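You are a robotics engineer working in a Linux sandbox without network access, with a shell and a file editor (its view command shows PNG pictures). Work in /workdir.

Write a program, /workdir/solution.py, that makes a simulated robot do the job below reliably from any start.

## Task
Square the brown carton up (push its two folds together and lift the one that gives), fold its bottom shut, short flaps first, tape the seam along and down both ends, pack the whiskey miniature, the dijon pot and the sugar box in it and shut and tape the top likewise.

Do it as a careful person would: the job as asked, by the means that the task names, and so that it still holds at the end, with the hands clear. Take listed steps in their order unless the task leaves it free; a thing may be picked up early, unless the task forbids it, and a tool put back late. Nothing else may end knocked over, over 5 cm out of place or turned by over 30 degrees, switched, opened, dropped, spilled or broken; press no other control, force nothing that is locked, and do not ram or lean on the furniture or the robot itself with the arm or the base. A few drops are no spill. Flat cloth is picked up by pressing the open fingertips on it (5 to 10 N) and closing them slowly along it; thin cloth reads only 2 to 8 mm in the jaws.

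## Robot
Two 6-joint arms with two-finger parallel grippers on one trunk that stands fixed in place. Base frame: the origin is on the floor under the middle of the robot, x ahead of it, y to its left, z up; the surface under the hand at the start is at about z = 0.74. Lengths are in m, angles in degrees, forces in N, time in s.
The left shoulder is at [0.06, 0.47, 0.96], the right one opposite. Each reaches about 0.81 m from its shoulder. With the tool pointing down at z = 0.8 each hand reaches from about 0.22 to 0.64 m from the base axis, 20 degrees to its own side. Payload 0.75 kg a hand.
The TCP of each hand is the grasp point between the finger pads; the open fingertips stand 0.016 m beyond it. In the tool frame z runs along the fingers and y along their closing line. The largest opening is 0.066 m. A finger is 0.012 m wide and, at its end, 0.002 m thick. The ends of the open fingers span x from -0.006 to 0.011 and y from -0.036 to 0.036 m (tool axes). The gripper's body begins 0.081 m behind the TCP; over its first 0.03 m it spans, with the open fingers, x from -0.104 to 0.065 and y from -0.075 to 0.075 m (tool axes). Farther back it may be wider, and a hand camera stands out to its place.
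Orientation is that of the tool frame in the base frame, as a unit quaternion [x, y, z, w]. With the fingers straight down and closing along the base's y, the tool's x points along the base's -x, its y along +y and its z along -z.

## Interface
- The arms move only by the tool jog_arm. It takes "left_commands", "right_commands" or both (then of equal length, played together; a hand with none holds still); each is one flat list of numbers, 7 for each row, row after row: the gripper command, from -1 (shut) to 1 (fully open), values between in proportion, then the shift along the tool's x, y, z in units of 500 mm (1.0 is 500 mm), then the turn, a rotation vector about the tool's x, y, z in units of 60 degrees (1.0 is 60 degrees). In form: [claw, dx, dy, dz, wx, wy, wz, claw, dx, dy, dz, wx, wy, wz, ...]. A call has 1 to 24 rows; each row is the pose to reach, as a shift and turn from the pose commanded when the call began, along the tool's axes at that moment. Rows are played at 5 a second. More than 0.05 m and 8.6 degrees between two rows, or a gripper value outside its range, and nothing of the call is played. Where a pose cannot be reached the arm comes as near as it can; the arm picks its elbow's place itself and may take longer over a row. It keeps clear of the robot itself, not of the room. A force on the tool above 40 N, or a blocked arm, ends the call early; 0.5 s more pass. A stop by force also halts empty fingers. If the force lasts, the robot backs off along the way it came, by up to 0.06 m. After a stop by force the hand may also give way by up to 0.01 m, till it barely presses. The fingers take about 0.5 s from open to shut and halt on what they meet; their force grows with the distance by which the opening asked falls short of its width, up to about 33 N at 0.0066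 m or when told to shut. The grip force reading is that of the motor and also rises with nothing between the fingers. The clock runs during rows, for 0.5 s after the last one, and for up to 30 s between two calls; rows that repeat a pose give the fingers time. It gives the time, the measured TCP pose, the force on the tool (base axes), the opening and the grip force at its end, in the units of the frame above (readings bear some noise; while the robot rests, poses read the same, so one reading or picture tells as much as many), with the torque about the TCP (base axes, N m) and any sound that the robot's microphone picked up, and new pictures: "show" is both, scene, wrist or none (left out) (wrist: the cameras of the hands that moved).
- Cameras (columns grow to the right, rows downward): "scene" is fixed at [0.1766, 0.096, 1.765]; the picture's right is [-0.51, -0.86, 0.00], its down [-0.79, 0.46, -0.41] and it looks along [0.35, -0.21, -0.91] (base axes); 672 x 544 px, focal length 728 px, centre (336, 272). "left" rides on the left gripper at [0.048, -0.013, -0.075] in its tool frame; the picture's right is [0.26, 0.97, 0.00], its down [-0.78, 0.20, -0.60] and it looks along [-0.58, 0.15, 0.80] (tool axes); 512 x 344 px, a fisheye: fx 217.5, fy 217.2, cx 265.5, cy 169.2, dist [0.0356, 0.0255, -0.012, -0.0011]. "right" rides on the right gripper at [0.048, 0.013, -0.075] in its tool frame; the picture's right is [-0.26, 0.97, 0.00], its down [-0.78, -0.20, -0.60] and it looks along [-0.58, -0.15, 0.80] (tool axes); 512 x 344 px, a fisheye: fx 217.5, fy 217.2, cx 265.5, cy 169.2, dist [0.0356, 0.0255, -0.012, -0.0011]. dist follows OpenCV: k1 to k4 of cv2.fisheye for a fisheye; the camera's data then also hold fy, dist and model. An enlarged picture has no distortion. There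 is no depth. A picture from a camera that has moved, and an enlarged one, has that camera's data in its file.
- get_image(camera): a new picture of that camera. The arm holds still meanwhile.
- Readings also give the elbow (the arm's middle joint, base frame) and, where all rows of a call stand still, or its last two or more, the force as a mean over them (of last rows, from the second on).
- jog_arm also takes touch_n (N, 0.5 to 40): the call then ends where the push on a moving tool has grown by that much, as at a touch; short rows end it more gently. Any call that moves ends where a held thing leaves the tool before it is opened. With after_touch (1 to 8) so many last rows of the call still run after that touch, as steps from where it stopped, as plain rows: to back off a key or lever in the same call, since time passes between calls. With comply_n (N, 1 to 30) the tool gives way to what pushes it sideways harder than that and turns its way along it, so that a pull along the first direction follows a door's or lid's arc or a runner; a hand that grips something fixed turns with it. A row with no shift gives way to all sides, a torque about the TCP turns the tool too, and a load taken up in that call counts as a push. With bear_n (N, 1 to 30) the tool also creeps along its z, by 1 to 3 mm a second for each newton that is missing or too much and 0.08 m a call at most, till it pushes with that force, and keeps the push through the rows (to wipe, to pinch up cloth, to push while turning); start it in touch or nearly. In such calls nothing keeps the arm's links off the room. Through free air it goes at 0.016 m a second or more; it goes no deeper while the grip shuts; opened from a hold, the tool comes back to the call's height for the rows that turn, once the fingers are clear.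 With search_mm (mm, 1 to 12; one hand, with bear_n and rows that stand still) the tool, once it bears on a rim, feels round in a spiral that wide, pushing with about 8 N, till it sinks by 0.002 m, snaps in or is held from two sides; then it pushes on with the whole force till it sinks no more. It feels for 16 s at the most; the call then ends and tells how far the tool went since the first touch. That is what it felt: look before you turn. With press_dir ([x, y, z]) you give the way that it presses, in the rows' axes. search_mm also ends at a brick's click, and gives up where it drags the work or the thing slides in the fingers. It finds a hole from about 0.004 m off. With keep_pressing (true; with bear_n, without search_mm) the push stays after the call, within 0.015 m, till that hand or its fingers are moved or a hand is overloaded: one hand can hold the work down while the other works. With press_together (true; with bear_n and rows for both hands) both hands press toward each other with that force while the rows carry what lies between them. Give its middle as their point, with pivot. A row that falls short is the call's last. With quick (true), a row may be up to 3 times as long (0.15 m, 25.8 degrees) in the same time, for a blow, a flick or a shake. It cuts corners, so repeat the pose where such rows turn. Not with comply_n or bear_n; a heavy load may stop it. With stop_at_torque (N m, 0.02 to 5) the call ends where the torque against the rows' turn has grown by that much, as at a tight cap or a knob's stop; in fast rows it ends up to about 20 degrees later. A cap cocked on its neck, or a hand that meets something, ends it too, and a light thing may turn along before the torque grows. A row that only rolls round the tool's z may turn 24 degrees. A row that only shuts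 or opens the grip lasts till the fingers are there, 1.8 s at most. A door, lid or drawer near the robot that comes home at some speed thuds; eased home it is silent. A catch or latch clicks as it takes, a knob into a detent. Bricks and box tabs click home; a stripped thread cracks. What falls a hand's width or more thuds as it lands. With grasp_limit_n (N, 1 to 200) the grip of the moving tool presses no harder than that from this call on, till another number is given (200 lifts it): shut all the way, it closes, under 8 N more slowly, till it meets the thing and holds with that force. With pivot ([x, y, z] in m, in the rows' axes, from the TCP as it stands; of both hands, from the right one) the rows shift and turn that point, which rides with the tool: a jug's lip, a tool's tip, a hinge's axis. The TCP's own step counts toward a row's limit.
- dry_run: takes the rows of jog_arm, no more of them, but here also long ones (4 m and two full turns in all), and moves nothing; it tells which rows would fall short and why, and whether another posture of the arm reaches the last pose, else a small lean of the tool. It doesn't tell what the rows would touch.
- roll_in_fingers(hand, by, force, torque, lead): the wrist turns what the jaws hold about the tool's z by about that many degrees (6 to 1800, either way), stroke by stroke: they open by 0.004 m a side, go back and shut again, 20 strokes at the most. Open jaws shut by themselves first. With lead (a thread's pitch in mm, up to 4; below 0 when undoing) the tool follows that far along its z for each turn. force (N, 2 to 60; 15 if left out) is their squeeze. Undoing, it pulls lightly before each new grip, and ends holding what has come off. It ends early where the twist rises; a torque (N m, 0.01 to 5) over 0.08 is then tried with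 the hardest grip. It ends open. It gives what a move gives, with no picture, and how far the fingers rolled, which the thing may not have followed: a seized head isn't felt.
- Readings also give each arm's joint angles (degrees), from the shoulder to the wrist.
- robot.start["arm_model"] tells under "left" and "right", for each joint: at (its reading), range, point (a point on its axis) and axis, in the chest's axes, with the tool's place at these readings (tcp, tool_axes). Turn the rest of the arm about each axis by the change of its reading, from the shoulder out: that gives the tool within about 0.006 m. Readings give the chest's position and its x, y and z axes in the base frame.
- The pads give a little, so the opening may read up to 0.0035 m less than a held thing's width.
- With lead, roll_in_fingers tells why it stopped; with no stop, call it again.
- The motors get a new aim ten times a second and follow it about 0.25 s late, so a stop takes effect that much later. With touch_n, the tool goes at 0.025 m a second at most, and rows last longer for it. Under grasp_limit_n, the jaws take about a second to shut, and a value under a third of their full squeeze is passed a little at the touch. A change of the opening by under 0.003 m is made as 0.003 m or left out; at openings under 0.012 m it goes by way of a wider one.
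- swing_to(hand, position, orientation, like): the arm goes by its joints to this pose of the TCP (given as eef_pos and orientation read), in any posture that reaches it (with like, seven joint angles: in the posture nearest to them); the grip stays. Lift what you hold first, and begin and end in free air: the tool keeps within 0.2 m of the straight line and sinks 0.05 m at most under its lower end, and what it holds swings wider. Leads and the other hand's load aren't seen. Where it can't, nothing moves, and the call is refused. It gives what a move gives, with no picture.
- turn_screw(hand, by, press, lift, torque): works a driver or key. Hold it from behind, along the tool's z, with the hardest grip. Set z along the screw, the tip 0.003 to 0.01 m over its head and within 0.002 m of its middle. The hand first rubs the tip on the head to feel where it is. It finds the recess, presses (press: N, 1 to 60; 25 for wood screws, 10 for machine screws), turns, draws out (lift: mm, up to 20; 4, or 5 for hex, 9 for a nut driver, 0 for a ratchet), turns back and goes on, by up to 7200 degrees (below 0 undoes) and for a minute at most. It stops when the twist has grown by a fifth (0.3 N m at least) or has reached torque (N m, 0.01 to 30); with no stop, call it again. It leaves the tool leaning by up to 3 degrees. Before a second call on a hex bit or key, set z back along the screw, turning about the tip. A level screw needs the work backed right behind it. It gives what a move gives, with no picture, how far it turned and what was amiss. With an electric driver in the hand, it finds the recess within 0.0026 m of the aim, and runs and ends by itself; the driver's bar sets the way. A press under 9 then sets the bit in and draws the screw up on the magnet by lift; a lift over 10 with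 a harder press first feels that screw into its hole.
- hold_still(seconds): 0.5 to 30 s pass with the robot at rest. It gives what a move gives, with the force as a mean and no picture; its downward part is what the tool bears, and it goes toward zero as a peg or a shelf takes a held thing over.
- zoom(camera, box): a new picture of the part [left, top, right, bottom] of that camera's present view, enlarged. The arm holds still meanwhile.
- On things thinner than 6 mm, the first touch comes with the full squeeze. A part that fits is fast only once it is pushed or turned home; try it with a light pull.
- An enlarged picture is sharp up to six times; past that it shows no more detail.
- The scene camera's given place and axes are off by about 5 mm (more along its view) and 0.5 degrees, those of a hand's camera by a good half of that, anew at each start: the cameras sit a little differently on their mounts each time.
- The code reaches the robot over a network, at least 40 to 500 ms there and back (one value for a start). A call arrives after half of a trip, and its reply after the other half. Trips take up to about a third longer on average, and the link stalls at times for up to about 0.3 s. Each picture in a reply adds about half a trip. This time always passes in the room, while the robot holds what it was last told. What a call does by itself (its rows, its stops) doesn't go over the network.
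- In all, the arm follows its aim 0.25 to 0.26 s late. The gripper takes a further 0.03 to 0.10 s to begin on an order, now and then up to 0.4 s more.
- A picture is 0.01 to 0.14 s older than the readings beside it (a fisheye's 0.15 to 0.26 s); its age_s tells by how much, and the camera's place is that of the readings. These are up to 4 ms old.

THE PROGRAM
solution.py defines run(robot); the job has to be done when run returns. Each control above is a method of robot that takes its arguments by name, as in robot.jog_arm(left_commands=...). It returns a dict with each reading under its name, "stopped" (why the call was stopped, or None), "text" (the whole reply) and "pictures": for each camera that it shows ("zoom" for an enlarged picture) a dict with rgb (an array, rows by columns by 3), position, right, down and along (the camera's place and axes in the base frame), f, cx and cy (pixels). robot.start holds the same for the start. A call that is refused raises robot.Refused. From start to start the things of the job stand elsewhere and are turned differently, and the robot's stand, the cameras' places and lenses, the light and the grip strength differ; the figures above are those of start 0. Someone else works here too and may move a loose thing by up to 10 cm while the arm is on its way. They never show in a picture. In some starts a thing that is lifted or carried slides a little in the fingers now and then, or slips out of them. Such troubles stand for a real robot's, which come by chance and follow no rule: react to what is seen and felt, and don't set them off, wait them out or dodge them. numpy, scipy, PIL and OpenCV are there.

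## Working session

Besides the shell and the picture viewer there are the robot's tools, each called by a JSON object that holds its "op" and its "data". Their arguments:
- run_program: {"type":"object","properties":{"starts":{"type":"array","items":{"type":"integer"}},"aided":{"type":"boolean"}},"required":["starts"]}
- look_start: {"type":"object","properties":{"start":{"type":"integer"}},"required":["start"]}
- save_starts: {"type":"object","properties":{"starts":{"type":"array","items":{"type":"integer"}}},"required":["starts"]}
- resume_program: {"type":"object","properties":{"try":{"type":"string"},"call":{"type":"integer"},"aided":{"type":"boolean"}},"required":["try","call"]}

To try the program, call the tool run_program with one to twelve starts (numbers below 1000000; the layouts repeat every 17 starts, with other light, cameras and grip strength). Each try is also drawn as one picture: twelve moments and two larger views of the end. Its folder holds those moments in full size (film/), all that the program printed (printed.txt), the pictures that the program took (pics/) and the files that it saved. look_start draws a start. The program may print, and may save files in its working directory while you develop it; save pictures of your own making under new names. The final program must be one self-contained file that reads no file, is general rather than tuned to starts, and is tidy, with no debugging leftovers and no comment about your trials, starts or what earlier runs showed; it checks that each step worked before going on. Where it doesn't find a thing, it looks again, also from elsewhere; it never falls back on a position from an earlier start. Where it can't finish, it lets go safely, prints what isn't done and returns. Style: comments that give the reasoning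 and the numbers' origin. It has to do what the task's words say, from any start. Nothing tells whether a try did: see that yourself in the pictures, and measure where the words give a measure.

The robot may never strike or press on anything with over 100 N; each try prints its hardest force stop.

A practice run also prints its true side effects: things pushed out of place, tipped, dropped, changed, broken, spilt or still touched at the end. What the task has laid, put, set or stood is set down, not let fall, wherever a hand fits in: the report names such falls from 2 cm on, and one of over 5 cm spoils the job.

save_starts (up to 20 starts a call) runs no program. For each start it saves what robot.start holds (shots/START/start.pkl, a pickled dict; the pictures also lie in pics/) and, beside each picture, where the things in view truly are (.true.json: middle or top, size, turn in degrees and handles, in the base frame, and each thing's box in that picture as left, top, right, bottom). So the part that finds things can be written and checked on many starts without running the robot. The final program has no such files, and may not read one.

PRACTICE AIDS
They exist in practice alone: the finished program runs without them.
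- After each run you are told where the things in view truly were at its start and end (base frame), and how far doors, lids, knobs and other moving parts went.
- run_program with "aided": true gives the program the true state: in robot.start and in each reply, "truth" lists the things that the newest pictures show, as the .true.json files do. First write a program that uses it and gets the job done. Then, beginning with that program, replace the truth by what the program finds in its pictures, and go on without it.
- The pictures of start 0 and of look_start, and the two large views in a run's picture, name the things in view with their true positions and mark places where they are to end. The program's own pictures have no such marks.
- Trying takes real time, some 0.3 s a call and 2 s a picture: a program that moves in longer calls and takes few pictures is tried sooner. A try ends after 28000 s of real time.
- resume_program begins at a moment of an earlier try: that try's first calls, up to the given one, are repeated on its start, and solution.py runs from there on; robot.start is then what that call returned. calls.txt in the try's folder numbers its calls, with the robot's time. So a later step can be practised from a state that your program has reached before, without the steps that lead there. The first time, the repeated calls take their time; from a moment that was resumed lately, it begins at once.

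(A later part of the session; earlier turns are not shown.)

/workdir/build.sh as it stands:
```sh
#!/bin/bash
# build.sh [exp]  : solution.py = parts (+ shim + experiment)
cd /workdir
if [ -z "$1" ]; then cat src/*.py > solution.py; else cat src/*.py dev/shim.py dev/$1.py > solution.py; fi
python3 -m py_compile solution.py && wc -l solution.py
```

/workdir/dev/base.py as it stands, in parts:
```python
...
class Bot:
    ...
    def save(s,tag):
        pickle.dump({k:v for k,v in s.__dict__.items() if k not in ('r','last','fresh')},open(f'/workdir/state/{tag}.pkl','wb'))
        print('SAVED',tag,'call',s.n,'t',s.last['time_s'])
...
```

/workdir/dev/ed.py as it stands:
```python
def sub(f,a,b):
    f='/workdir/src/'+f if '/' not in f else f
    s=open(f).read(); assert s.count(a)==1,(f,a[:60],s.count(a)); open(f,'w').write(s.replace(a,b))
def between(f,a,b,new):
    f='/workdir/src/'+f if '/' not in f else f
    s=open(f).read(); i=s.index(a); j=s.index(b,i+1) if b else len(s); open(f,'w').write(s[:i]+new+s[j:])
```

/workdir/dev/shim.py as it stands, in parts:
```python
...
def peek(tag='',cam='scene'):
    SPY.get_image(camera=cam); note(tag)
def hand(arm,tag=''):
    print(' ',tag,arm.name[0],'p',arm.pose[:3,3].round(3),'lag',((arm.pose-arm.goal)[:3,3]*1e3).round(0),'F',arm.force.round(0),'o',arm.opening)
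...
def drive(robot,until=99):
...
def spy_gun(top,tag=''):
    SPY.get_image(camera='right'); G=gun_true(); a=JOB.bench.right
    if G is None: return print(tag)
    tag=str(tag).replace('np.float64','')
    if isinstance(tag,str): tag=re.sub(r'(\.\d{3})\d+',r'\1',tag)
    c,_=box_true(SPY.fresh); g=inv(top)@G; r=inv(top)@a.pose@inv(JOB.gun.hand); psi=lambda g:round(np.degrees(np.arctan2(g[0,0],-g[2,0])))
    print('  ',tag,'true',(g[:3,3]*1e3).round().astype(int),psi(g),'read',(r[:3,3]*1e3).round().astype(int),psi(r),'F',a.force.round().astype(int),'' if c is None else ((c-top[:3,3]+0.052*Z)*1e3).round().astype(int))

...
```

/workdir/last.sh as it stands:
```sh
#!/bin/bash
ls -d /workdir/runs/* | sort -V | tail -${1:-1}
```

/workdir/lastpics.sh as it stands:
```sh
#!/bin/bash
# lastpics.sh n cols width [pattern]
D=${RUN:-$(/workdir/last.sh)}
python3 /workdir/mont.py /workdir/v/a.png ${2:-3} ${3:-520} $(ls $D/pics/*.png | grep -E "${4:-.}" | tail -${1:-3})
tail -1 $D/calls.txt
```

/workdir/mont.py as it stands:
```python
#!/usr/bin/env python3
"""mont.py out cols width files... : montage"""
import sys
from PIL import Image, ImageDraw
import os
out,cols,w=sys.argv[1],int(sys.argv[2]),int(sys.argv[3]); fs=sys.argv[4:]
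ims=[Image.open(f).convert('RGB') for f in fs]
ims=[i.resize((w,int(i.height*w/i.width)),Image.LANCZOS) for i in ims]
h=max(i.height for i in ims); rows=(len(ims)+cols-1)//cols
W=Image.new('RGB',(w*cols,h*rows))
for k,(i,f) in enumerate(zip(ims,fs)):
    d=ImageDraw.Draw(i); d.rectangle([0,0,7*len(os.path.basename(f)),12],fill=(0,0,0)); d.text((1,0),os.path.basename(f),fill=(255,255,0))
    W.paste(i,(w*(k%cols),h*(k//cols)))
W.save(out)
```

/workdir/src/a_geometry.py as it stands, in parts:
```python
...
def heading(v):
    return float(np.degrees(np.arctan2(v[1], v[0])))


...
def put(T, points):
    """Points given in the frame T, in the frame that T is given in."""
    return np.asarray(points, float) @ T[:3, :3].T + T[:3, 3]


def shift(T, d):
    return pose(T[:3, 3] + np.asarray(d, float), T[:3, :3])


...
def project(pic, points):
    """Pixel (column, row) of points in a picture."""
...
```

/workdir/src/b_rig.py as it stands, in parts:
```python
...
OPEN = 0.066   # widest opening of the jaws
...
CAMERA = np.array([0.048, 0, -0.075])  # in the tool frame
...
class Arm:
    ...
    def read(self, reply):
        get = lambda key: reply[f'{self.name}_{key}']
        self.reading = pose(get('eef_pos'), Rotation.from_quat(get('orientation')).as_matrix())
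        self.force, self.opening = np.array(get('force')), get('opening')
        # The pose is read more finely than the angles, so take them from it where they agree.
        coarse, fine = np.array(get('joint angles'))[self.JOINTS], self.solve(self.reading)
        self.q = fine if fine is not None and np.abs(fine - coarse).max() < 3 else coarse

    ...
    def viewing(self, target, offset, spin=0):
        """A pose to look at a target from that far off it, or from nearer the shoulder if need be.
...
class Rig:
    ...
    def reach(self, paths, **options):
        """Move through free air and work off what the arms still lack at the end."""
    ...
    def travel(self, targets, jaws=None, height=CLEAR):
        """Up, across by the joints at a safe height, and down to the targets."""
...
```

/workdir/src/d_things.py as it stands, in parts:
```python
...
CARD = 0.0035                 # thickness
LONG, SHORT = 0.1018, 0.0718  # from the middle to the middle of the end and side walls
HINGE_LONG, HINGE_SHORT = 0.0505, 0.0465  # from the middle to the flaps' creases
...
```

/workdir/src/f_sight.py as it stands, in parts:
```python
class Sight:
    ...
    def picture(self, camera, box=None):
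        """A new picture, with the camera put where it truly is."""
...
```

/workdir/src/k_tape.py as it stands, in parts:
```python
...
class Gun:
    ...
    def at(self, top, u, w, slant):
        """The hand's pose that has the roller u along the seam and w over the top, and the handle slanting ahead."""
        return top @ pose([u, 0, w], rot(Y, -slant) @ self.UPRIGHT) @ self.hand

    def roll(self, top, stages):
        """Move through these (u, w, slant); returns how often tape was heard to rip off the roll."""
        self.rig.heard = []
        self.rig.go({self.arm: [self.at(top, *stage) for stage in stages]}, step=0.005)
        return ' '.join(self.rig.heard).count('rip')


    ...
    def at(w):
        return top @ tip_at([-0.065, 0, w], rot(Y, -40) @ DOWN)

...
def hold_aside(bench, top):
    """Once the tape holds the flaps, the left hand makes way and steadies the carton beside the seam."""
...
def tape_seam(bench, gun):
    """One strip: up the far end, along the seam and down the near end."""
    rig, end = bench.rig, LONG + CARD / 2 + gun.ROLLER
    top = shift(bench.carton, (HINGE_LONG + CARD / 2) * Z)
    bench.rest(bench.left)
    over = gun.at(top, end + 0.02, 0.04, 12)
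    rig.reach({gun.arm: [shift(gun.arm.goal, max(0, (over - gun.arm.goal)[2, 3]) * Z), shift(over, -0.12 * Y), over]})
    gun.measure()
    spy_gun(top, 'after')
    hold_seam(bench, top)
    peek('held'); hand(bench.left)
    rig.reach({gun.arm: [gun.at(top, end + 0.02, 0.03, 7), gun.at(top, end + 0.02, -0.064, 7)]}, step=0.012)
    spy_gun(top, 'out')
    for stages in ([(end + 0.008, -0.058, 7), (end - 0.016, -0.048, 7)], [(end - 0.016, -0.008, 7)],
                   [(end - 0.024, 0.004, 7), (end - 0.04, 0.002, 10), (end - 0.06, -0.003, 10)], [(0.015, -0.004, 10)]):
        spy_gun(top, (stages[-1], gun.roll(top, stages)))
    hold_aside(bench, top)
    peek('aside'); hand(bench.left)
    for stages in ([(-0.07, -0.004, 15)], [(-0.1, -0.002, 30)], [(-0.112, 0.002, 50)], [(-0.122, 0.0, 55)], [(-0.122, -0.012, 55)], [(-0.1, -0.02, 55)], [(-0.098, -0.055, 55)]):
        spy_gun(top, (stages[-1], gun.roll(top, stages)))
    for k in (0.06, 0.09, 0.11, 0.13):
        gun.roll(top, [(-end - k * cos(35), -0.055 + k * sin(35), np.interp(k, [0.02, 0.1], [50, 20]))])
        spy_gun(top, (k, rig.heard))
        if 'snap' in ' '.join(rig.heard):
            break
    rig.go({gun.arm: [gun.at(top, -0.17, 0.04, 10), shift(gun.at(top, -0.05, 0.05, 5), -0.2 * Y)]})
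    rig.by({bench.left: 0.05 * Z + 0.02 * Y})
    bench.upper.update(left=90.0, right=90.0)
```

{"op": "resume_program", "data": {"try": "076_start19", "call": 543, "aided": true}}

```text
start 19: the program ran to its end; ended at 857 s after 75 calls; force stops 0; side effects: parcel gun is still touched; picture: runs/081_start19/film.png
truly, at the start (base frame, m): brown carton middle [0.321, -0.087, 0.754], turned -90.0 degrees; whiskey miniature middle [0.225, 0.2, 0.792], turned -15.0 degrees; brown carton inside top [0.277, -0.087, 0.825], turned -90.0 degrees; dijon pot middle [0.394, 0.209, 0.785], turned -51.0 degrees; sugar box middle [0.505, 0.086, 0.791], turned -151.0 degrees; brown carton left wall middle [0.321, -0.057, 0.76], turned to 2.0 degrees (shut 90.0, open 0.0); brown carton left top flap middle [0.404, -0.056, 0.76], turned to 0.0 degrees (shut 90.0, open 0.0); brown carton front top flap middle [0.408, -0.087, 0.754], turned to 0.0 degrees (shut 90.0, open 0.0); grey packing board middle [0.347, -0.157, 0.746], turned -90.0 degrees; brown carton left bottom flap middle [0.239, -0.057, 0.76], turned to 0.0 degrees (shut 90.0, open 0.0); brown carton back wall middle [0.322, -0.227, 0.763], turned to 178.0 degrees (shut 90.0, open 0.0); brown carton front bottom flap middle [0.235, -0.087, 0.754], turned to 0.0 degrees (shut 90.0, open 0.0); brown carton back top flap middle [0.408, -0.226, 0.763], turned to 0.0 degrees (shut 90.0, open 0.0); brown carton back bottom flap middle [0.236, -0.227, 0.763], turned to 0.0 degrees (shut 90.0, open 0.0); carton leaflet middle [0.671, -0.151, 0.873], turned -88.0 degrees; red tape gun middle [0.347, -0.472, 0.781], turned 0.0 degrees
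truly, at the end (base frame, m): brown carton middle [0.368, -0.121, 0.873], turned 3.0 degrees; whiskey miniature middle [0.313, 0.458, 0.78], turned -15.0 degrees; brown carton inside top [0.365, -0.05, 0.918], turned 3.0 degrees; dijon pot middle [0.435, 0.456, 0.773], turned -51.0 degrees; sugar box middle [0.555, 0.452, 0.779], turned -141.0 degrees; brown carton back bottom flap middle [0.366, -0.013, 0.924], turned to 90.3 degrees (shut 90.0, open 0.0); red tape gun middle [0.352, -0.248, 1.114], turned 38.0 degrees; brown carton back wall middle [0.364, 0.022, 0.873], turned to 91.4 degrees (shut 90.0, open 0.0); brown carton right bottom flap middle [0.432, -0.045, 0.92], turned to 90.0 degrees (shut 90.0, open 0.0); brown carton front bottom flap middle [0.366, -0.086, 0.924], turned to 90.1 degrees (shut 90.0, open 0.0); brown carton left bottom flap middle [0.3, -0.054, 0.92], turned to 90.0 degrees (shut 90.0, open 0.0); brown carton right wall middle [0.468, -0.044, 0.873], turned to 88.6 degrees (shut 90.0, open 0.0); brown carton left wall middle [0.264, -0.055, 0.873], turned to 88.6 degrees (shut 90.0, open 0.0); brown carton back top flap middle [0.364, 0.021, 0.787], turned to 1.3 degrees (shut 90.0, open 0.0); brown carton left top flap middle [0.264, -0.055, 0.791], turned to 0.0 degrees (shut 90.0, open 0.0); grey packing board middle [0.347, -0.157, 0.746], turned -90.0 degrees
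truly, parts that move: brown carton left wall turns from 90 (shut) to 0 (open) degrees: 2 at the start, 2 to 88.9 on the way, 88.6 at the end; brown carton left top flap turns from 90 (shut) to 0 (open) degrees: 0 at the start, 0 to 0 on the way, 0 at the end; brown carton front top flap turns from 90 (shut) to 0 (open) degrees: 0 at the start, 0 to 2.5 on the way, 0.5 at the end; brown carton left bottom flap turns from 90 (shut) to 0 (open) degrees: 0 at the start, 0 to 90 on the way, 90 at the end; brown carton back wall turns from 90 (shut) to 0 (open) degrees: 178 at the start, 91.1 to 178 on the way, 91.4 at the end; brown carton front bottom flap turns from 90 (shut) to 0 (open) degrees: 0 at the start, 0 to 90.3 on the way, 90.1 at the end; brown carton back top flap turns from 90 (shut) to 0 (open) degrees: 0 at the start, -1.5 to 2.1 on the way, 1.3 at the end; brown carton back bottom flap turns from 90 (shut) to 0 (open) degrees: 0 at the start, 0 to 90.3 on the way, 90.3 at the end
D7#563
gun q 0.55
   after true [131  11  39] 12 read [133  11  40] 11 F [ 1  0 -1] [-4 -1  0]
  held # 581 true [ 0.366 -0.05   0.873] yaw 3.1 err [ 4.  1. -1.] 0.6 backB=90 backT=1 backW=91 frontB=85 leftB=90 leftT=0 leftW=89 rightB=90 rightT=0 rightW=89
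   l p [ 0.298 -0.058  0.943] lag [ 3. -5. 24.] F [-1. -8. 18.] o 0.0652
   out true [134  -1 -65] 7 read [136  -1 -65] 7 F [  2   0 -10] [-4 -1  0]
   ((0.099, -0.048, 7), 0) true [111  -1 -50] 10 read [110  -3 -49] 9 F [16  7 -7] [-4 -1  0]
   ((0.099, -0.008, 7), 0) true [112  -1 -10] 11 read [110  -3  -9] 9 F [  4   0 -10] [-4 -1  0]
   ((0.055, -0.003, 10), 1) true [102   2   8] 23 read [71 -3  6] 13 F [15  6 -1] [-4 -1  0]
   ((0.015, -0.004, 10), 1) true [49 -1 12] 21 read [22  3 10] 13 F [10  5  1] [-4 -1  0]
  aside # 598 true [ 0.366 -0.053  0.873] yaw 3.1 err [ 4.  4. -1.] 0.6 backB=90 backT=-1 backW=91 frontB=90 leftB=90 leftT=0 leftW=89 rightB=90 rightW=89
   l p [0.387 0.013 0.932] lag [ 2. -5. 18.] F [ 1. -0. 14.] o 0.0
   ((-0.07, -0.004, 15), 3) true [-42  -4  11] 24 read [-63   3   9] 17 F [8 4 1] [-4 -4  0]
   ((-0.1, -0.002, 30), 1) true [-79  -3  11] 37 read [-96   3   4] 31 F [ 6  7 -2] [-4 -4  0]
   ((-0.112, 0.002, 50), 0) true [-102   -3   12] 54 read [-108    2    7] 52 F [ 3  9 -1] [-4 -4  0]
   ((-0.122, 0.0, 55), 0) true [-125   -7   -7] 54 read [-124    1   -5] 54 F [1 0 2] [-4 -4  0]
   ((-0.122, -0.012, 55), 0) true [-125   -4  -19] 54 read [-125    2  -17] 54 F [0 0 2] [-4 -4  0]
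   ((-0.1, -0.02, 55), 0) true [-120   -4  -40] 49 read [-106    3  -26] 54 F [-6 -8 -1] [-4 -4  0]
   ((-0.098, -0.055, 55), 0) true [-119   -5  -78] 47 read [-102    2  -61] 54 F [-2  0  3] [-4 -4  0]
   (0.06, ['snap']) true [-188   -2  -35] 29 read [-166    3  -24] 35 F [  1   2 -13] [-3 -4  0]
D8#617
  end # 618 true [ 0.366 -0.05   0.873] yaw 3.1 err [ 4.  1. -1.] 0.6 backB=90 backT=1 backW=91 frontB=90 frontT=0 leftB=90 leftT=0 leftW=89 rightB=90 rightW=89
```

```bash
cd /workdir; ls runs/081_start19/pics | tail -30 | tr '\n' ' '; ./lastpics.sh 4 2 672 'scene|zoom'
```

```text
640_right.json 640_right.png 642_right.json 642_right.png 644_right.json 644_right.png 646_right.json 646_right.png 648_right.json 648_right.png 652_scene.json 652_scene.png 654_right.json 654_right.png 656_right.json 656_right.png 658_right.json 658_right.png 660_right.json 660_right.png 662_right.json 662_right.png 664_right.json 664_right.png 666_right.json 666_right.png 668_right.json 668_right.png 672_scene.json 672_scene.png 618 857.3 s get_image
```

View /workdir/v/a.png

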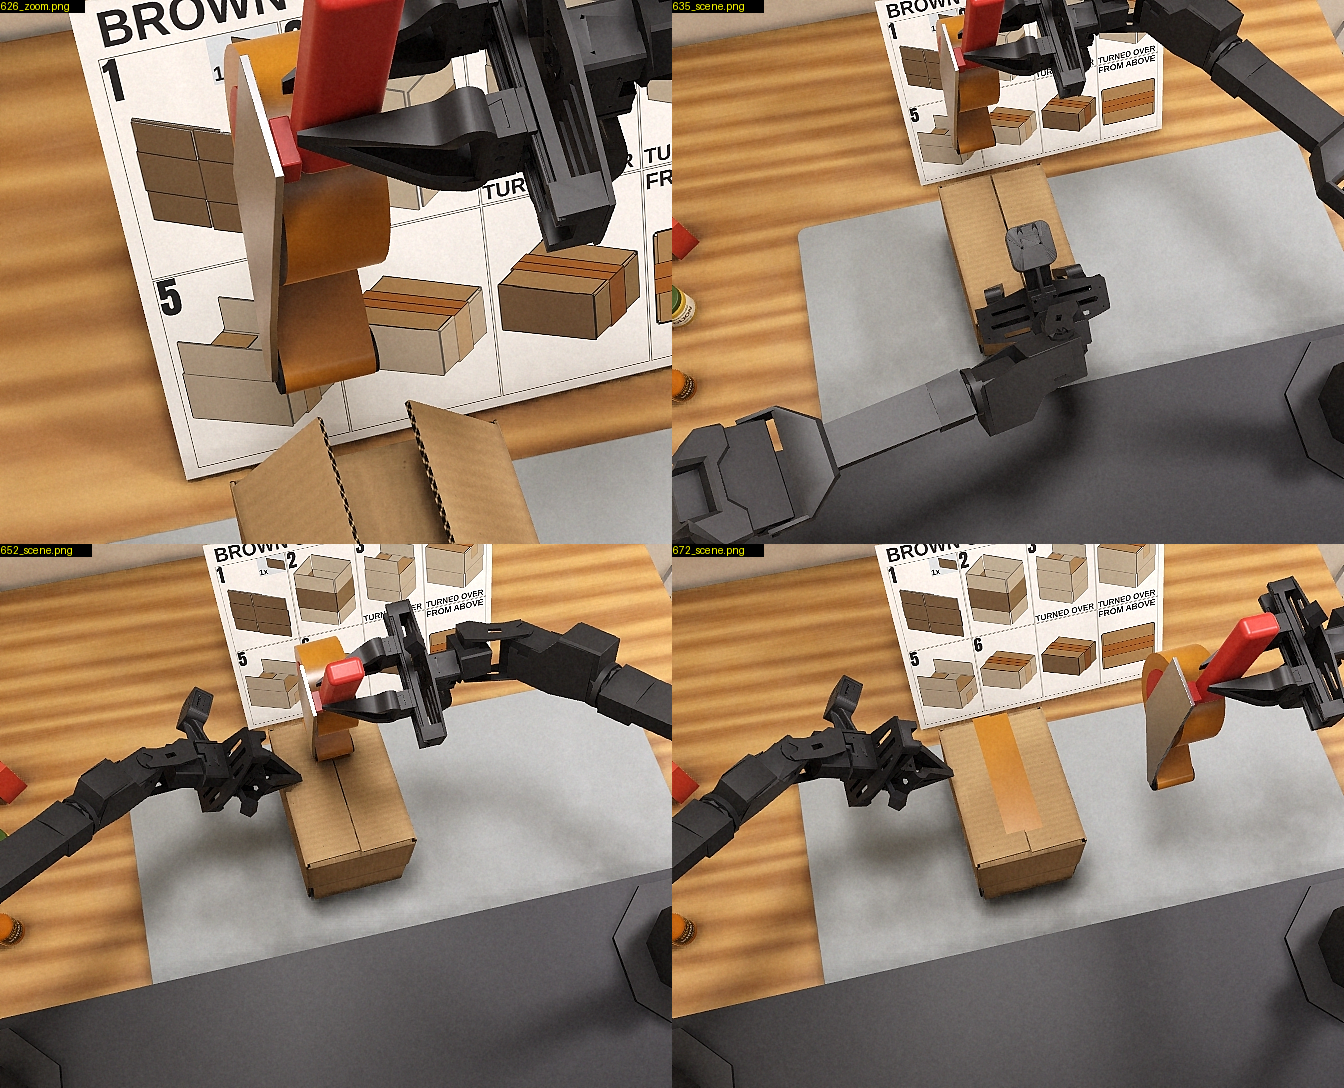

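```bash
cd /workdir; ls runs/081_start19/pics | head -8 | tr '\n' ' '; python3 - <<'EOF'
import sys,glob,json,numpy as np,cv2
sys.path.insert(0,'/workdir/dev')
exec(open('/workdir/src/a_geometry.py').read())
from PIL import Image
f=[x for x in sorted(glob.glob('/workdir/runs/081_start19/pics/*right.png'))]
print(f[:4])
def load(f):
    j=json.load(open(f[:-4]+'.json')); p={k:(np.array(v) if isinstance(v,list) else v) for k,v in j.items()}; p['rgb']=np.array(Image.open(f).convert('RGB')); return p
p=load([x for x in f if int(x.split('/')[-1][:3])>590][0]); print(p.keys())
n=np.array([0.347+0.1425,-0.472-0.0515])
u,v=np.meshgrid(np.arange(-0.32,0.06,0.0004),np.arange(0.15,-0.06,-0.0004))
P=np.dstack([n[0]+u,n[1]+v,np.full_like(u,0.80)])
px=project(p,P).astype(np.float32); im=cv2.remap(p['rgb'],px,None,cv2.INTER_CUBIC)
Image.fromarray(im).save('/workdir/v/a.png')
EOF
```

```text
602_right.json 602_right.png 625_scene.json 625_scene.png 626_zoom.json 626_zoom.png 627_right.json 627_right.png ['/workdir/runs/081_start19/pics/602_right.png', '/workdir/runs/081_start19/pics/627_right.png', '/workdir/runs/081_start19/pics/640_right.png', '/workdir/runs/081_start19/pics/642_right.png']
dict_keys(['position', 'right', 'down', 'along', 'f', 'cx', 'cy', 'fy', 'dist', 'model', 'age_s', 'rgb'])
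```

View /workdir/v/a.png

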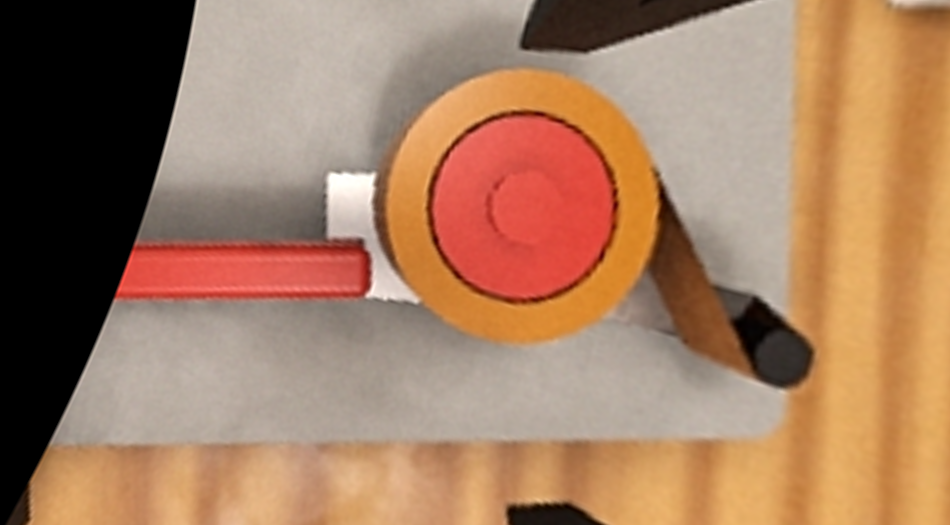

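```bash
cd /workdir; cat > dev/exp.py <<'EOF'
def look_ends(bench):
    top = shift(bench.carton, (HINGE_LONG + CARD / 2) * Z); left=bench.left
    for end in (1,-1):
        target=put(top,[end*LONG,0,-0.025]); off=np.array([0.08*end,0.15,0.07])
        V=left.viewing(target,off,heading(-off))
        bench.rig.travel({left:V},{left:OPEN},top[2,3]+0.03); pic=bench.sight.picture('left'); u=project(pic,target)
        print(put(V,CAMERA)-target)
        bench.sight.picture('left',[u[0]-70,u[1]-50,u[0]+70,u[1]+50])
def run(robot): drive(robot,9); look_ends(JOB.bench)
EOF
./build.sh exp
```

```text
1916 solution.py
```

{"op": "resume_program", "data": {"try": "081_start19", "call": 617, "aided": true}}

```text
start 19: the program ran to its end; ended at 875 s after 13 calls; force stops 0; side effects: parcel gun is still touched; picture: runs/082_start19/film.png
truly, at the start (base frame, m): brown carton middle [0.321, -0.087, 0.754], turned -90.0 degrees; whiskey miniature middle [0.225, 0.2, 0.792], turned -15.0 degrees; brown carton inside top [0.277, -0.087, 0.825], turned -90.0 degrees; dijon pot middle [0.394, 0.209, 0.785], turned -51.0 degrees; sugar box middle [0.505, 0.086, 0.791], turned -151.0 degrees; brown carton left wall middle [0.321, -0.057, 0.76], turned to 2.0 degrees (shut 90.0, open 0.0); brown carton left top flap middle [0.404, -0.056, 0.76], turned to 0.0 degrees (shut 90.0, open 0.0); brown carton front top flap middle [0.408, -0.087, 0.754], turned to 0.0 degrees (shut 90.0, open 0.0); grey packing board middle [0.347, -0.157, 0.746], turned -90.0 degrees; brown carton left bottom flap middle [0.239, -0.057, 0.76], turned to 0.0 degrees (shut 90.0, open 0.0); brown carton back wall middle [0.322, -0.227, 0.763], turned to 178.0 degrees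 (shut 90.0, open 0.0); brown carton front bottom flap middle [0.235, -0.087, 0.754], turned to 0.0 degrees (shut 90.0, open 0.0); brown carton back top flap middle [0.408, -0.226, 0.763], turned to 0.0 degrees (shut 90.0, open 0.0); brown carton back bottom flap middle [0.236, -0.227, 0.763], turned to 0.0 degrees (shut 90.0, open 0.0); carton leaflet middle [0.671, -0.151, 0.873], turned -88.0 degrees; red tape gun middle [0.347, -0.472, 0.781], turned 0.0 degrees
truly, at the end (base frame, m): brown carton middle [0.368, -0.121, 0.873], turned 3.0 degrees; whiskey miniature middle [0.313, 0.458, 0.78], turned -15.0 degrees; brown carton inside top [0.365, -0.05, 0.918], turned 3.0 degrees; dijon pot middle [0.435, 0.456, 0.773], turned -51.0 degrees; sugar box middle [0.555, 0.452, 0.779], turned -141.0 degrees; brown carton left bottom flap middle [0.3, -0.054, 0.92], turned to 90.0 degrees (shut 90.0, open 0.0); red tape gun middle [0.354, -0.249, 1.114], turned 37.0 degrees; brown carton left wall middle [0.264, -0.055, 0.873], turned to 88.6 degrees (shut 90.0, open 0.0); brown carton back bottom flap middle [0.366, -0.013, 0.924], turned to 90.3 degrees (shut 90.0, open 0.0); brown carton front bottom flap middle [0.366, -0.086, 0.924], turned to 90.1 degrees (shut 90.0, open 0.0); brown carton back wall middle [0.364, 0.022, 0.873], turned to 91.4 degrees (shut 90.0, open 0.0); brown carton left top flap middle [0.264, -0.055, 0.791], turned to 0.0 degrees (shut 90.0, open 0.0); brown carton right bottom flap middle [0.432, -0.045, 0.92], turned to 90.0 degrees (shut 90.0, open 0.0); brown carton back top flap middle [0.364, 0.021, 0.787], turned to 1.3 degrees (shut 90.0, open 0.0); grey packing board middle [0.347, -0.157, 0.746], turned -90.0 degrees
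truly, parts that move: brown carton left wall turns from 90 (shut) to 0 (open) degrees: 2 at the start, 2 to 88.9 on the way, 88.6 at the end; brown carton left top flap turns from 90 (shut) to 0 (open) degrees: 0 at the start, 0 to 0 on the way, 0 at the end; brown carton front top flap turns from 90 (shut) to 0 (open) degrees: 0 at the start, -0.7 to 2.7 on the way, 0.5 at the end; brown carton left bottom flap turns from 90 (shut) to 0 (open) degrees: 0 at the start, 0 to 90 on the way, 90 at the end; brown carton back wall turns from 90 (shut) to 0 (open) degrees: 178 at the start, 91.1 to 178 on the way, 91.4 at the end; brown carton front bottom flap turns from 90 (shut) to 0 (open) degrees: 0 at the start, 0 to 90.3 on the way, 90.1 at the end; brown carton back top flap turns from 90 (shut) to 0 (open) degrees: 0 at the start, -1.5 to 2.1 on the way, 1.3 at the end; brown carton back bottom flap turns from 90 (shut) to 0 (open) degrees: 0 at the start, 0 to 90.3 on the way, 90.3 at the end
[0.056 0.168 0.07 ]
[-0.07   0.122  0.07 ]
```

```bash
cd /workdir; ./lastpics.sh 4 2 560 'left|zoom'
```

```text
630 874.5 s zoom
```

View /workdir/v/a.png

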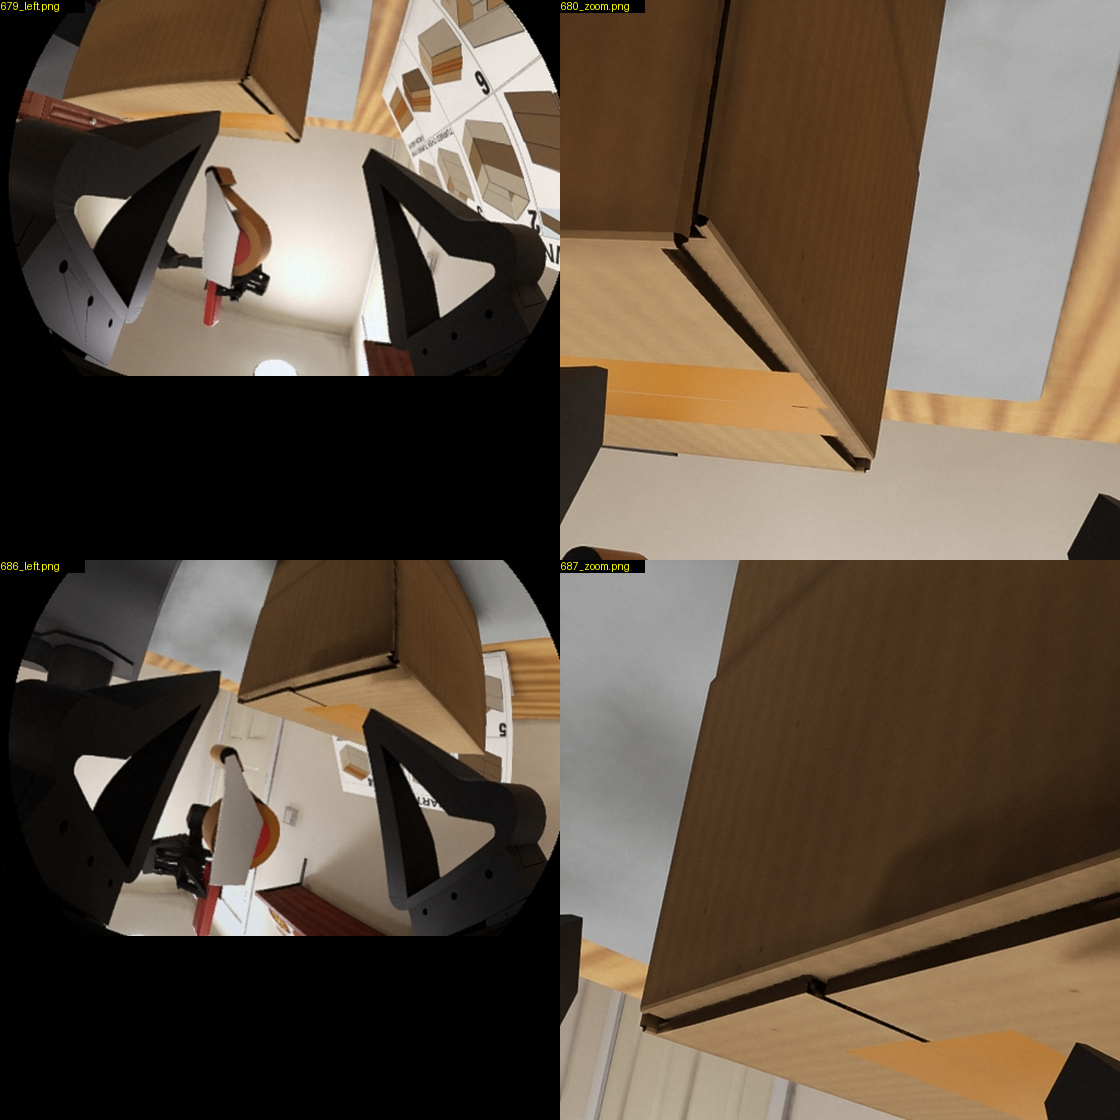

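```bash
cd /workdir; ls runs/042*/ runs/037*/; for r in 037 038 040 041 042; do echo == $r; cut -c1-150 runs/$r*/printed.txt | head -16; done
```

```text
runs/037_start5/:
calls.txt
film
film.png
pics
printed.txt
solution.py

runs/042_start5/:
calls.txt
film
film.png
pics
printed.txt
solution.py
== 037
backB=90 backW=92 frontB=86 leftB=90 leftT=0 leftW=88 rightB=90 rightW=88
 l p=[ 0.332 -0.062  0.944] e=[ 4. -5. 22.] F=[  1. -12.  20.] o=0.0648
 right ok -26..35 7..41 46..106 77..107 61..113 41..85
out [ 0.134 -0.003 -0.056] [ 0.12 -0.01 -0.99] [ 5.  3. -1.] ['red tape gun'] [ 0.403 -0.062  0.873]
near [ 0.117 -0.005 -0.055] [ 0.14 -0.02 -0.99] [19.  8. -6.] ['red tape gun'] [ 0.404 -0.061  0.873]
press [ 0.117 -0.005 -0.055] [ 0.19 -0.   -0.98] [20.  6. -7.] ['red tape gun'] [ 0.404 -0.061  0.873]
  >> ['heard: rip, rip']
up [ 0.115 -0.007 -0.023] [ 0.18 -0.01 -0.98] [  4.  -1. -11.] ['red tape gun'] [ 0.403 -0.061  0.873]
  >> ['heard: rip, rip']
edge [ 0.109 -0.005  0.005] [ 0.51  0.01 -0.86] [17.  6. -3.] ['red tape gun'] [ 0.403 -0.061  0.873]
  >> ['heard: rip']
top [0.079 0.004 0.013] [ 0.47  0.03 -0.88] [10.  5.  1.] ['red tape gun'] [ 0.403 -0.061  0.873]
backB=90 backW=92 frontB=88 leftB=90 leftT=0 leftW=88 rightB=90
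1]
right_force: [9.5, 4.7, 0.9]
right_torque: [-0.12, -0.32, -0.12]
== 038
start [0.077 0.003 0.013] psi 27 16 F [ 4.  2. -1.] o 0.0244 box [0. 0. 0.]
  >> ['heard: rip']
top [0.047 0.004 0.012] psi 23 12 F [10.  6.  5.] o 0.0242 box [0. 0. 0.]
backB=90 backT=1 backW=92 frontB=88 leftB=90 leftT=0 leftW=88 rightB=90 rightW=88
free [0.045 0.004 0.012] psi 23 12 F [8. 5. 5.] o 0.0242 box [0. 0. 0.]
  >> ['heard: rip']
top [0.019 0.004 0.012] psi 23 12 F [10.  6.  6.] o 0.0242 box [ 0. -1.  0.]
 left ok 39..70 17..29 76..89 -39..61 45..65 83..96
 l p=[0.435 0.001 0.942] e=[ 3. -4. 19.] F=[ 4. -1.  9.] o=0.0
held [0.019 0.004 0.012] psi 24 12 F [7. 4. 4.] o 0.0242 box [ 0. -1.  0.]
  >> ['heard: rip, rip']
-0.07 [-0.023  0.002  0.012] psi 27 16 F [8. 6. 5.] o 0.0242 box [-1. -1.  0.]
  >> ['heard: rip, rip']
-0.1 [-0.052  0.001  0.012] psi 33 21 F [9. 6. 2.] o 0.0242 box [-1. -1.  0.]
  >> ['heard: rip']
-0.125 [-0.084  0.001  0.011] psi 41 30 F [ 8.  7. -0.] o 0.024 box [-1. -1.  0.]
== 040
  >> ['heard: thud, thud, thud']
  >> ['left hand out of reach, approached as far as the arm can: row 8 (row 8: joint 4 at its end (1 is at the shoulder); short by 0.011 m and 4.0 deg
[322.981  133.9642]
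  >> ['left hand out of reach, approached as far as the arm can: row 13 (row 13: joint 2 at its end (1 is at the shoulder); short by 0.028 m and 5.0 d
[169.8638 154.4771]
== 041
 l p=[ 0.436 -0.     0.943] e=[ 4. -5. 27.] F=[ 3. -3. 12.] o=0.0
(-0.105, 0.015) [-0.083  0.002  0.012] psi 45 39 F [ 6.  7. -3.] o 0.0226 box [0. 0. 0.]
(-0.108, 0.02) [-0.091 -0.001  0.013] psi 52 49 F [ 7.  8. -3.] o 0.022 box [0. 0. 0.]
  >> ['heard: rip']
(-0.112, 0.015) [-0.095  0.001  0.011] psi 60 58 F [1. 2. 6.] o 0.0218 box [ 0. -1.  0.]
(-0.112, 0.005) [-0.094  0.003  0.011] psi 62 60 F [0. 1. 8.] o 0.0218 box [ 0. -1.  0.]
  >> ['heard: rip']
(-0.105, -0.005) [-0.081 -0.     0.011] psi 65 60 F [-3.  3.  8.] o 0.0224 box [ 0. -1.  0.]
(-0.098, -0.012) [-0.069  0.001  0.011] psi 68 61 F [-3. -0.  7.] o 0.023 box [ 0. -1.  0.]
  >> ['heard: rip']
(-0.098, -0.03) [-0.057  0.003  0.014] psi 74 61 F [ 0.  2. 10.] o 0.0244 box [ 0. -1.  0.]
SAVED down call 205 t 398.9
  >> ['heard: rip']
(-0.115, -0.03) [-0.074  0.001  0.012] psi 73 60 F [ 6.  8. -2.] o 0.0246 box [ 0. -1.  0.]
  >> ['heard: rip']
(-0.135, -0.03) [-0.093 -0.001  0.012] psi 73 60 F [ 4.  8. -3.] o 0.0246 box [ 0. -1.  0.]
== 042
(-0.115, 0.02) [-0.099  0.001  0.011] psi 52 49 F [ 5.  7. -5.] o 0.022 box [0. 0. 0.]
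  >> ['heard: rip']
(-0.135, 0.015) [-0.128 -0.003 -0.008] psi 57 57 F [1. 1. 3.] o 0.0216 box [0. 0. 0.]
(-0.135, 0.0) [-0.128 -0.002 -0.021] psi 57 57 F [2. 2. 3.] o 0.0216 box [0. 0. 0.]
(-0.12, 0) [-0.114 -0.003 -0.024] psi 57 57 F [-6. -9. -1.] o 0.0216 box [0. 0. 0.]
(-0.105, 0) [-0.116 -0.002 -0.035] psi 53 56 F [-10.  -8.  -2.] o 0.0224 box [ 1. -1.  0.]
  >> ['heard: rip']
(-0.098, 0) [-0.116  0.    -0.043] psi 50 56 F [-10.  -8.  -2.] o 0.0226 box [ 1. -1.  0.]
(-0.098, -0.02) [-0.116 -0.001 -0.064] psi 49 55 F [-3.  1.  3.] o 0.0228 box [ 1. -1.  0.]
SAVED down call 205 t 401.1
(-0.115, -0.02) [-0.121 -0.006 -0.057] psi 52 57 F [  5.   9. -10.] o 0.0228 box [ 1. -1.  0.]
(-0.135, -0.02) [-0.141 -0.007 -0.057] psi 52 57 F [  4.   9. -11.] o 0.0228 box [ 1. -1.  0.]
(-0.155, -0.02) [-0.161 -0.008 -0.057] psi 52 58 F [  3.   9. -11.] o 0.0228 box [ 1. -1.  0.]
(-0.175, -0.02) [-0.185 -0.005 -0.054] psi 42 48 F [ -0.   1. -14.] o 0.0228 box [ 1. -1.  0.]
  >> ['heard: snap']
(-0.195, -0.02) [-0.21  -0.004 -0.052] psi 32 38 F [ -1.   1. -13.] o 0.0228 box [ 1. -1.  0.]
```

```bash
cd /workdir; tail -32 runs/037_start5/solution.py | cut -c1-220
```

```text
import sys; sys.path.insert(0,'/workdir/dev')
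from steps import *
def run(robot):
    b=start(robot,'armed')
    b.by(left=[0,0,-0.012],step=0.004); b.look('wrist'); print(b.angles()); b.show('left')
    B=box_true(b); c=B[:3,3]; ex=toward(B[:3,0],X); ey=np.cross(Z,ex)
    G=gun_true(b); Tg=inv(G)@b.want['right']
    R0=np.column_stack([-Z,ex,-ey])
    P=lambda u,w,psi: pose(c+ex*u+Z*(0.053+w),rot(ey,-psi)@R0)@Tg
    def rep(tag):
        g=gun_true(b); 
        if g is None: print(tag,'no gun'); return
        d=g[:3,3]-c; print(tag,np.round([d@ex,d@ey,d[2]-0.053],3),g[:3,0].round(2),b.force('right').round(0),[k for k in b.fresh if 'tape' in k],box_true(b)[:3,3].round(3) if box_true(b) is not None else '')
    e=0.1035
    chk('right',[b.want['right'],P(e+0.04,0.05,8),P(e+0.04,-0.04,8),P(e,0.01,8),P(0,0.01,20)],near=b.q('right'))
    b.go(right=shift(P(e+0.04,0.05,8),[0,-0.15,0])); b.go(right=P(e+0.04,0.03,8)); b.go(right=P(e+0.035,-0.04,8),show='wrist'); rep('out')
    b.go(right=P(e+0.011,-0.04,8),step=0.004,show='wrist'); rep('near')
    b.go(right=P(e-0.004,-0.04,8),step=0.004,show='both'); rep('press')
    b.go(right=P(e-0.004,-0.005,8),step=0.004,show='both'); rep('up')
    b.go(right=[P(e-0.008,0.002,10),P(e-0.02,0.003,15),P(e-0.04,0.003,20)],step=0.004,show='both'); rep('edge')
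    b.go(right=P(e-0.07,0.003,15),step=0.004,show='both'); rep('top'); print(b.angles())
    b.zoom(c+[0.08,0,0.05],0.1)
    print(b.last['text'][-400:])
    b.save('taping')
```

```bash
cd /workdir; cat > /tmp/e.py <<'EOF'
import sys; sys.path.insert(0,'/workdir/dev')
from ed import *
between('k_tape.py','    rig.reach({gun.arm: [gun.at(top, end + 0.02, 0.03, 7)','    for k in (0.06','''    rig.reach({gun.arm: gun.at(top, end + 0.02, -0.06, 10)}, step=0.012)
    spy_gun(top, 'out')
    for stages in ([(end - 0.028, -0.054, 0)], [(end - 0.028, -0.03, 0)], [(end - 0.028, -0.008, 2)],
                   [(end - 0.034, 0.0, 5), (end - 0.045, -0.002, 8), (end - 0.06, -0.005, 10)], [(0.015, -0.006, 10)]):
        spy_gun(top, (stages[-1], gun.roll(top, stages)))
    hold_aside(bench, top)
    for stages in ([(-0.12, -0.006, 18)], [(-0.13, -0.006, 20)], [(-0.14, -0.006, 22)], [(-0.15, -0.006, 24)], [(-0.135, -0.012, 55)], [(-0.118, -0.012, 55)], [(-0.09, 0.0, 55)], [(-0.088, -0.02, 55)], [(-0.088, -0.042, 55)]):
        spy_gun(top, (stages[-1], gun.roll(top, stages)))
''')
sub('k_tape.py',"    peek('held'); hand(bench.left)\n","")
sub('k_tape.py',"-0.055 + k","-0.05 + k")
EOF
python3 /tmp/e.py; sed -i 's/        print(put(V,CAMERA)-target)//' dev/exp.py; ./build.sh exp
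```

```text
1914 solution.py
```

{"op": "resume_program", "data": {"try": "081_start19", "call": 563, "aided": true}}

```text
start 19: the program crashed; ended at 878 s after 71 calls; force stops 1, the hardest at 40 N; side effects: parcel gun is still touched; parcel back bottom is still touched; picture: runs/083_start19/film.png
truly, at the start (base frame, m): brown carton middle [0.321, -0.087, 0.754], turned -90.0 degrees; whiskey miniature middle [0.225, 0.2, 0.792], turned -15.0 degrees; brown carton inside top [0.277, -0.087, 0.825], turned -90.0 degrees; dijon pot middle [0.394, 0.209, 0.785], turned -51.0 degrees; sugar box middle [0.505, 0.086, 0.791], turned -151.0 degrees; brown carton left wall middle [0.321, -0.057, 0.76], turned to 2.0 degrees (shut 90.0, open 0.0); brown carton left top flap middle [0.404, -0.056, 0.76], turned to 0.0 degrees (shut 90.0, open 0.0); brown carton front top flap middle [0.408, -0.087, 0.754], turned to 0.0 degrees (shut 90.0, open 0.0); grey packing board middle [0.347, -0.157, 0.746], turned -90.0 degrees; brown carton left bottom flap middle [0.239, -0.057, 0.76], turned to 0.0 degrees (shut 90.0, open 0.0); brown carton back wall middle [0.322, -0.227, 0.763], turned to 178.0 degrees (shut 90.0, open 0.0); brown carton front bottom flap middle [0.235, -0.087, 0.754], turned to 0.0 degrees (shut 90.0, open 0.0); brown carton back top flap middle [0.408, -0.226, 0.763], turned to 0.0 degrees (shut 90.0, open 0.0); brown carton back bottom flap middle [0.236, -0.227, 0.763], turned to 0.0 degrees (shut 90.0, open 0.0); carton leaflet middle [0.671, -0.151, 0.873], turned -88.0 degrees; red tape gun middle [0.347, -0.472, 0.781], turned 0.0 degrees
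truly, at the end (base frame, m): brown carton middle [0.256, -0.117, 0.902], turned -3.0 degrees; whiskey miniature middle [0.313, 0.458, 0.78], turned -15.0 degrees; brown carton inside top [0.237, -0.05, 0.949], turned -3.0 degrees; dijon pot middle [0.435, 0.456, 0.773], turned -51.0 degrees; sugar box middle [0.555, 0.452, 0.779], turned -141.0 degrees; brown carton right bottom flap middle [0.293, -0.054, 0.978], turned to 88.9 degrees (shut 90.0, open 0.0); brown carton right wall middle [0.345, -0.05, 0.951], turned to 92.6 degrees (shut 90.0, open 0.0); red tape gun middle [0.349, -0.192, 1.108], turned 89.0 degrees; brown carton back bottom flap middle [0.223, -0.012, 0.968], turned to 67.4 degrees (shut 90.0, open 0.0); brown carton back wall middle [0.251, 0.026, 0.913], turned to 87.4 degrees (shut 90.0, open 0.0); brown carton right top flap middle [0.381, -0.043, 0.877], turned to 0.1 degrees (shut 90.0, open 0.0); brown carton front bottom flap middle [0.219, -0.128, 0.979], turned to -5.7 degrees (shut 90.0, open 0.0); brown carton back top flap middle [0.288, 0.033, 0.835], turned to 1.0 degrees (shut 90.0, open 0.0); brown carton left bottom flap middle [0.173, -0.045, 0.922], turned to 89.5 degrees (shut 90.0, open 0.0); brown carton front top flap middle [0.293, -0.108, 0.825], turned to 3.2 degrees (shut 90.0, open 0.0); brown carton left wall middle [0.161, -0.041, 0.864], turned to 92.6 degrees (shut 90.0, open 0.0)
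truly, parts that move: brown carton left wall turns from 90 (shut) to 0 (open) degrees: 2 at the start, 2 to 92.6 on the way, 92.6 at the end; brown carton left top flap turns from 90 (shut) to 0 (open) degrees: 0 at the start, 0 to 0.1 on the way, 0.1 at the end; brown carton front top flap turns from 90 (shut) to 0 (open) degrees: 0 at the start, 0 to 3.2 on the way, 3.2 at the end; brown carton left bottom flap turns from 90 (shut) to 0 (open) degrees: 0 at the start, 0 to 118.5 on the way, 89.5 at the end; brown carton back wall turns from 90 (shut) to 0 (open) degrees: 178 at the start, 87.4 to 178 on the way, 87.4 at the end; brown carton front bottom flap turns from 90 (shut) to 0 (open) degrees: 0 at the start, -20 to 86.7 on the way, -5.7 at the end; brown carton back top flap turns from 90 (shut) to 0 (open) degrees: 0 at the start, 0 to 1.3 on the way, 1 at the end; brown carton back bottom flap turns from 90 (shut) to 0 (open) degrees: 0 at the start, 0 to 90.3 on the way, 67.4 at the end
9  -14] 28 read [-127   -2   -7] 24 F [12  8 -5] [-93  22   0]
   ((-0.15, -0.006, 24), 0) true [-111   37  -11] 33 read [-136   -2   -7] 26 F [12  9 -5] [-93  22   0]
   ((-0.135, -0.012, 55), 0) true [-104   36   -7] 60 read [-126   -2  -12] 56 F [6 1 2] [-93  22   0]
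   ((-0.118, -0.012, 55), 0) true [-106   36  -18] 56 read [-118    1  -12] 55 F [-3 -6  0] [-93  22   0]
   ((-0.09, 0.0, 55), 0) true [-84  35 -16] 54 read [-93   0  -7] 54 F [ -2  -1 -10] [-93  22   0]
   ((-0.088, -0.02, 55), 0) true [-79  38 -31] 54 read [-88   2 -21] 54 F [0 3 4] [-93  22   0]
   ((-0.088, -0.042, 55), 0) true [-78  40 -52] 54 read [-87   1 -44] 54 F [2 3 4] [-93  22   0]
   (0.06, []) true [-108   30   -5] 48 read [-148   -2  -13] 38 F [  9   4 -13] [-93  22   0]
   (0.09, []) true [-159   35   -7] 30 read [-183    2    3] 25 F [  2   2 -10] [-93  22   0]
   (0.11, []) true [-176   37    4] 27 read [-198    2   16] 22 F [ 4  1 -9] [-93  22   0]
   (0.13, []) true [-219   37    5] 20 read [-224    2   22] 20 F [  3   3 -10] [-93  22   0]
D8#623
  [stop] 634 stopped in row 14 (left hand): the force on the tool passed its limit at 40 N (the reading
Traceback (most recent call last):
  File "solution.py", line 1914, in run
    def run(robot): drive(robot,9); look_ends(JOB.bench)
                                    ~~~~~~~~~^^^^^^^^^^^
  File "solution.py", line 1911, in look_ends
    bench.rig.travel({left:V},{left:OPEN},top[2,3]+0.03); pic=bench.sight.picture('left'); u=project(pic,target)
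    ~~~~~~~~~~~~~~~~^^^^^^^^^^^^^^^^^^^^^^^^^^^^^^^^^^^^
  File "solution.py", line 446, in travel
    self.go({arm: [arm.above(arm.chain(a + (b - a) * (k + 1) / count)[0], height) for k in range(count)]
    ~~~~~~~^^^^^^^^^^^^^^^^^^^^^^^^^^^^^^^^^^^^^^^^^^^^^^^^^^^^^^^^^^^^^^^^^^^^^^^^^^^^^^^^^^^^^^^^^^^^^
  File "solution.py", line 1881, in go_
    r=_go(self,*a,**k)
  File "solution.py", line 406, in go
    raise Trouble(why or short.group(0))
<run_path>.Trouble: stopped in row 14 (left hand): the force on the tool passed its limit at 40 N (the readings are from after the stop); the commanded pose is now the measured one
```

```bash
cd /workdir; ./lastpics.sh 2 2 450 'zoom'
```

```text
634 878.3 s jog_arm
```

View /workdir/v/a.png

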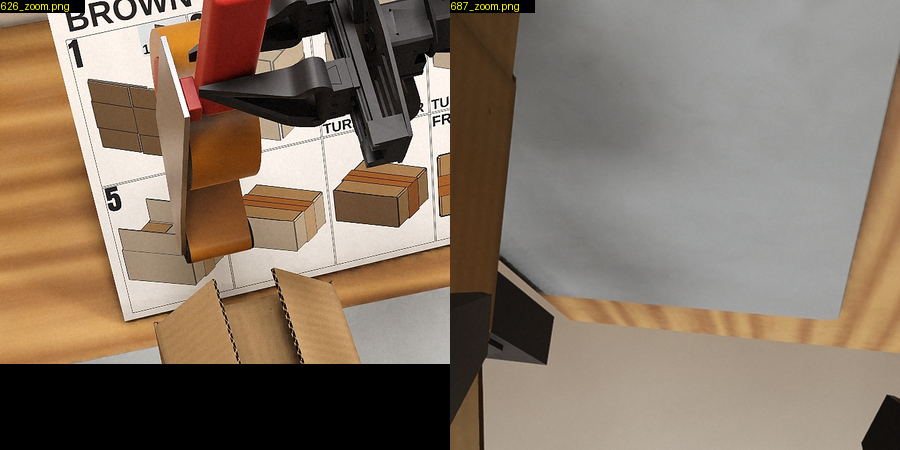

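```bash
cd /workdir; head -14 runs/083_start19/printed.txt | cut -c1-150
```

```text
gun q 0.54
   after true [130  11  41] 12 read [132  11  42] 11 F [16  8 -3] [-4 -1  0]
   out true [134  -2 -62] 10 read [136   0 -60] 10 F [-3 -2 -2] [-4 -2  0]
   ((0.087, -0.054, 0), 0) true [111  -2 -60] 6 read [101  -3 -57] 3 F [18  8 -6] [-4 -2  0]
   ((0.087, -0.03, 0), 0) true [110   0 -38] 6 read [ 98  -3 -34] 2 F [  5   1 -11] [-4 -2  0]
   ((0.087, -0.008, 2), 0) true [111   0 -15] 8 read [ 98  -4 -11] 4 F [  6   0 -10] [-4 -2  0]
   ((0.055, -0.005, 10), 1) true [111  -2  -1] 25 read [72 -6 -5] 13 F [16  6 -4] [-4 -2  0]
   ((0.015, -0.006, 10), 1) true [102   1   9] 33 read [36 -6 -2] 14 F [16  5 -3] [-4 -2  0]
   ((-0.12, -0.006, 18), 0) true [-110   41  -17] 20 read [-114    0   -7] 19 F [10  8 -4] [-93  22   0]
   ((-0.13, -0.006, 20), 0) true [-109   40  -17] 24 read [-119   -2   -7] 22 F [11  8 -6] [-93  22   0]
   ((-0.14, -0.006, 22), 0) true [-109   39  -14] 28 read [-127   -2   -7] 24 F [12  8 -5] [-93  22   0]
   ((-0.15, -0.006, 24), 0) true [-111   37  -11] 33 read [-136   -2   -7] 26 F [12  9 -5] [-93  22   0]
   ((-0.135, -0.012, 55), 0) true [-104   36   -7] 60 read [-126   -2  -12] 56 F [6 1 2] [-93  22   0]
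   ((-0.118, -0.012, 55), 0) true [-106   36  -18] 56 read [-118    1  -12] 55 F [-3 -6  0] [-93  22   0]
```

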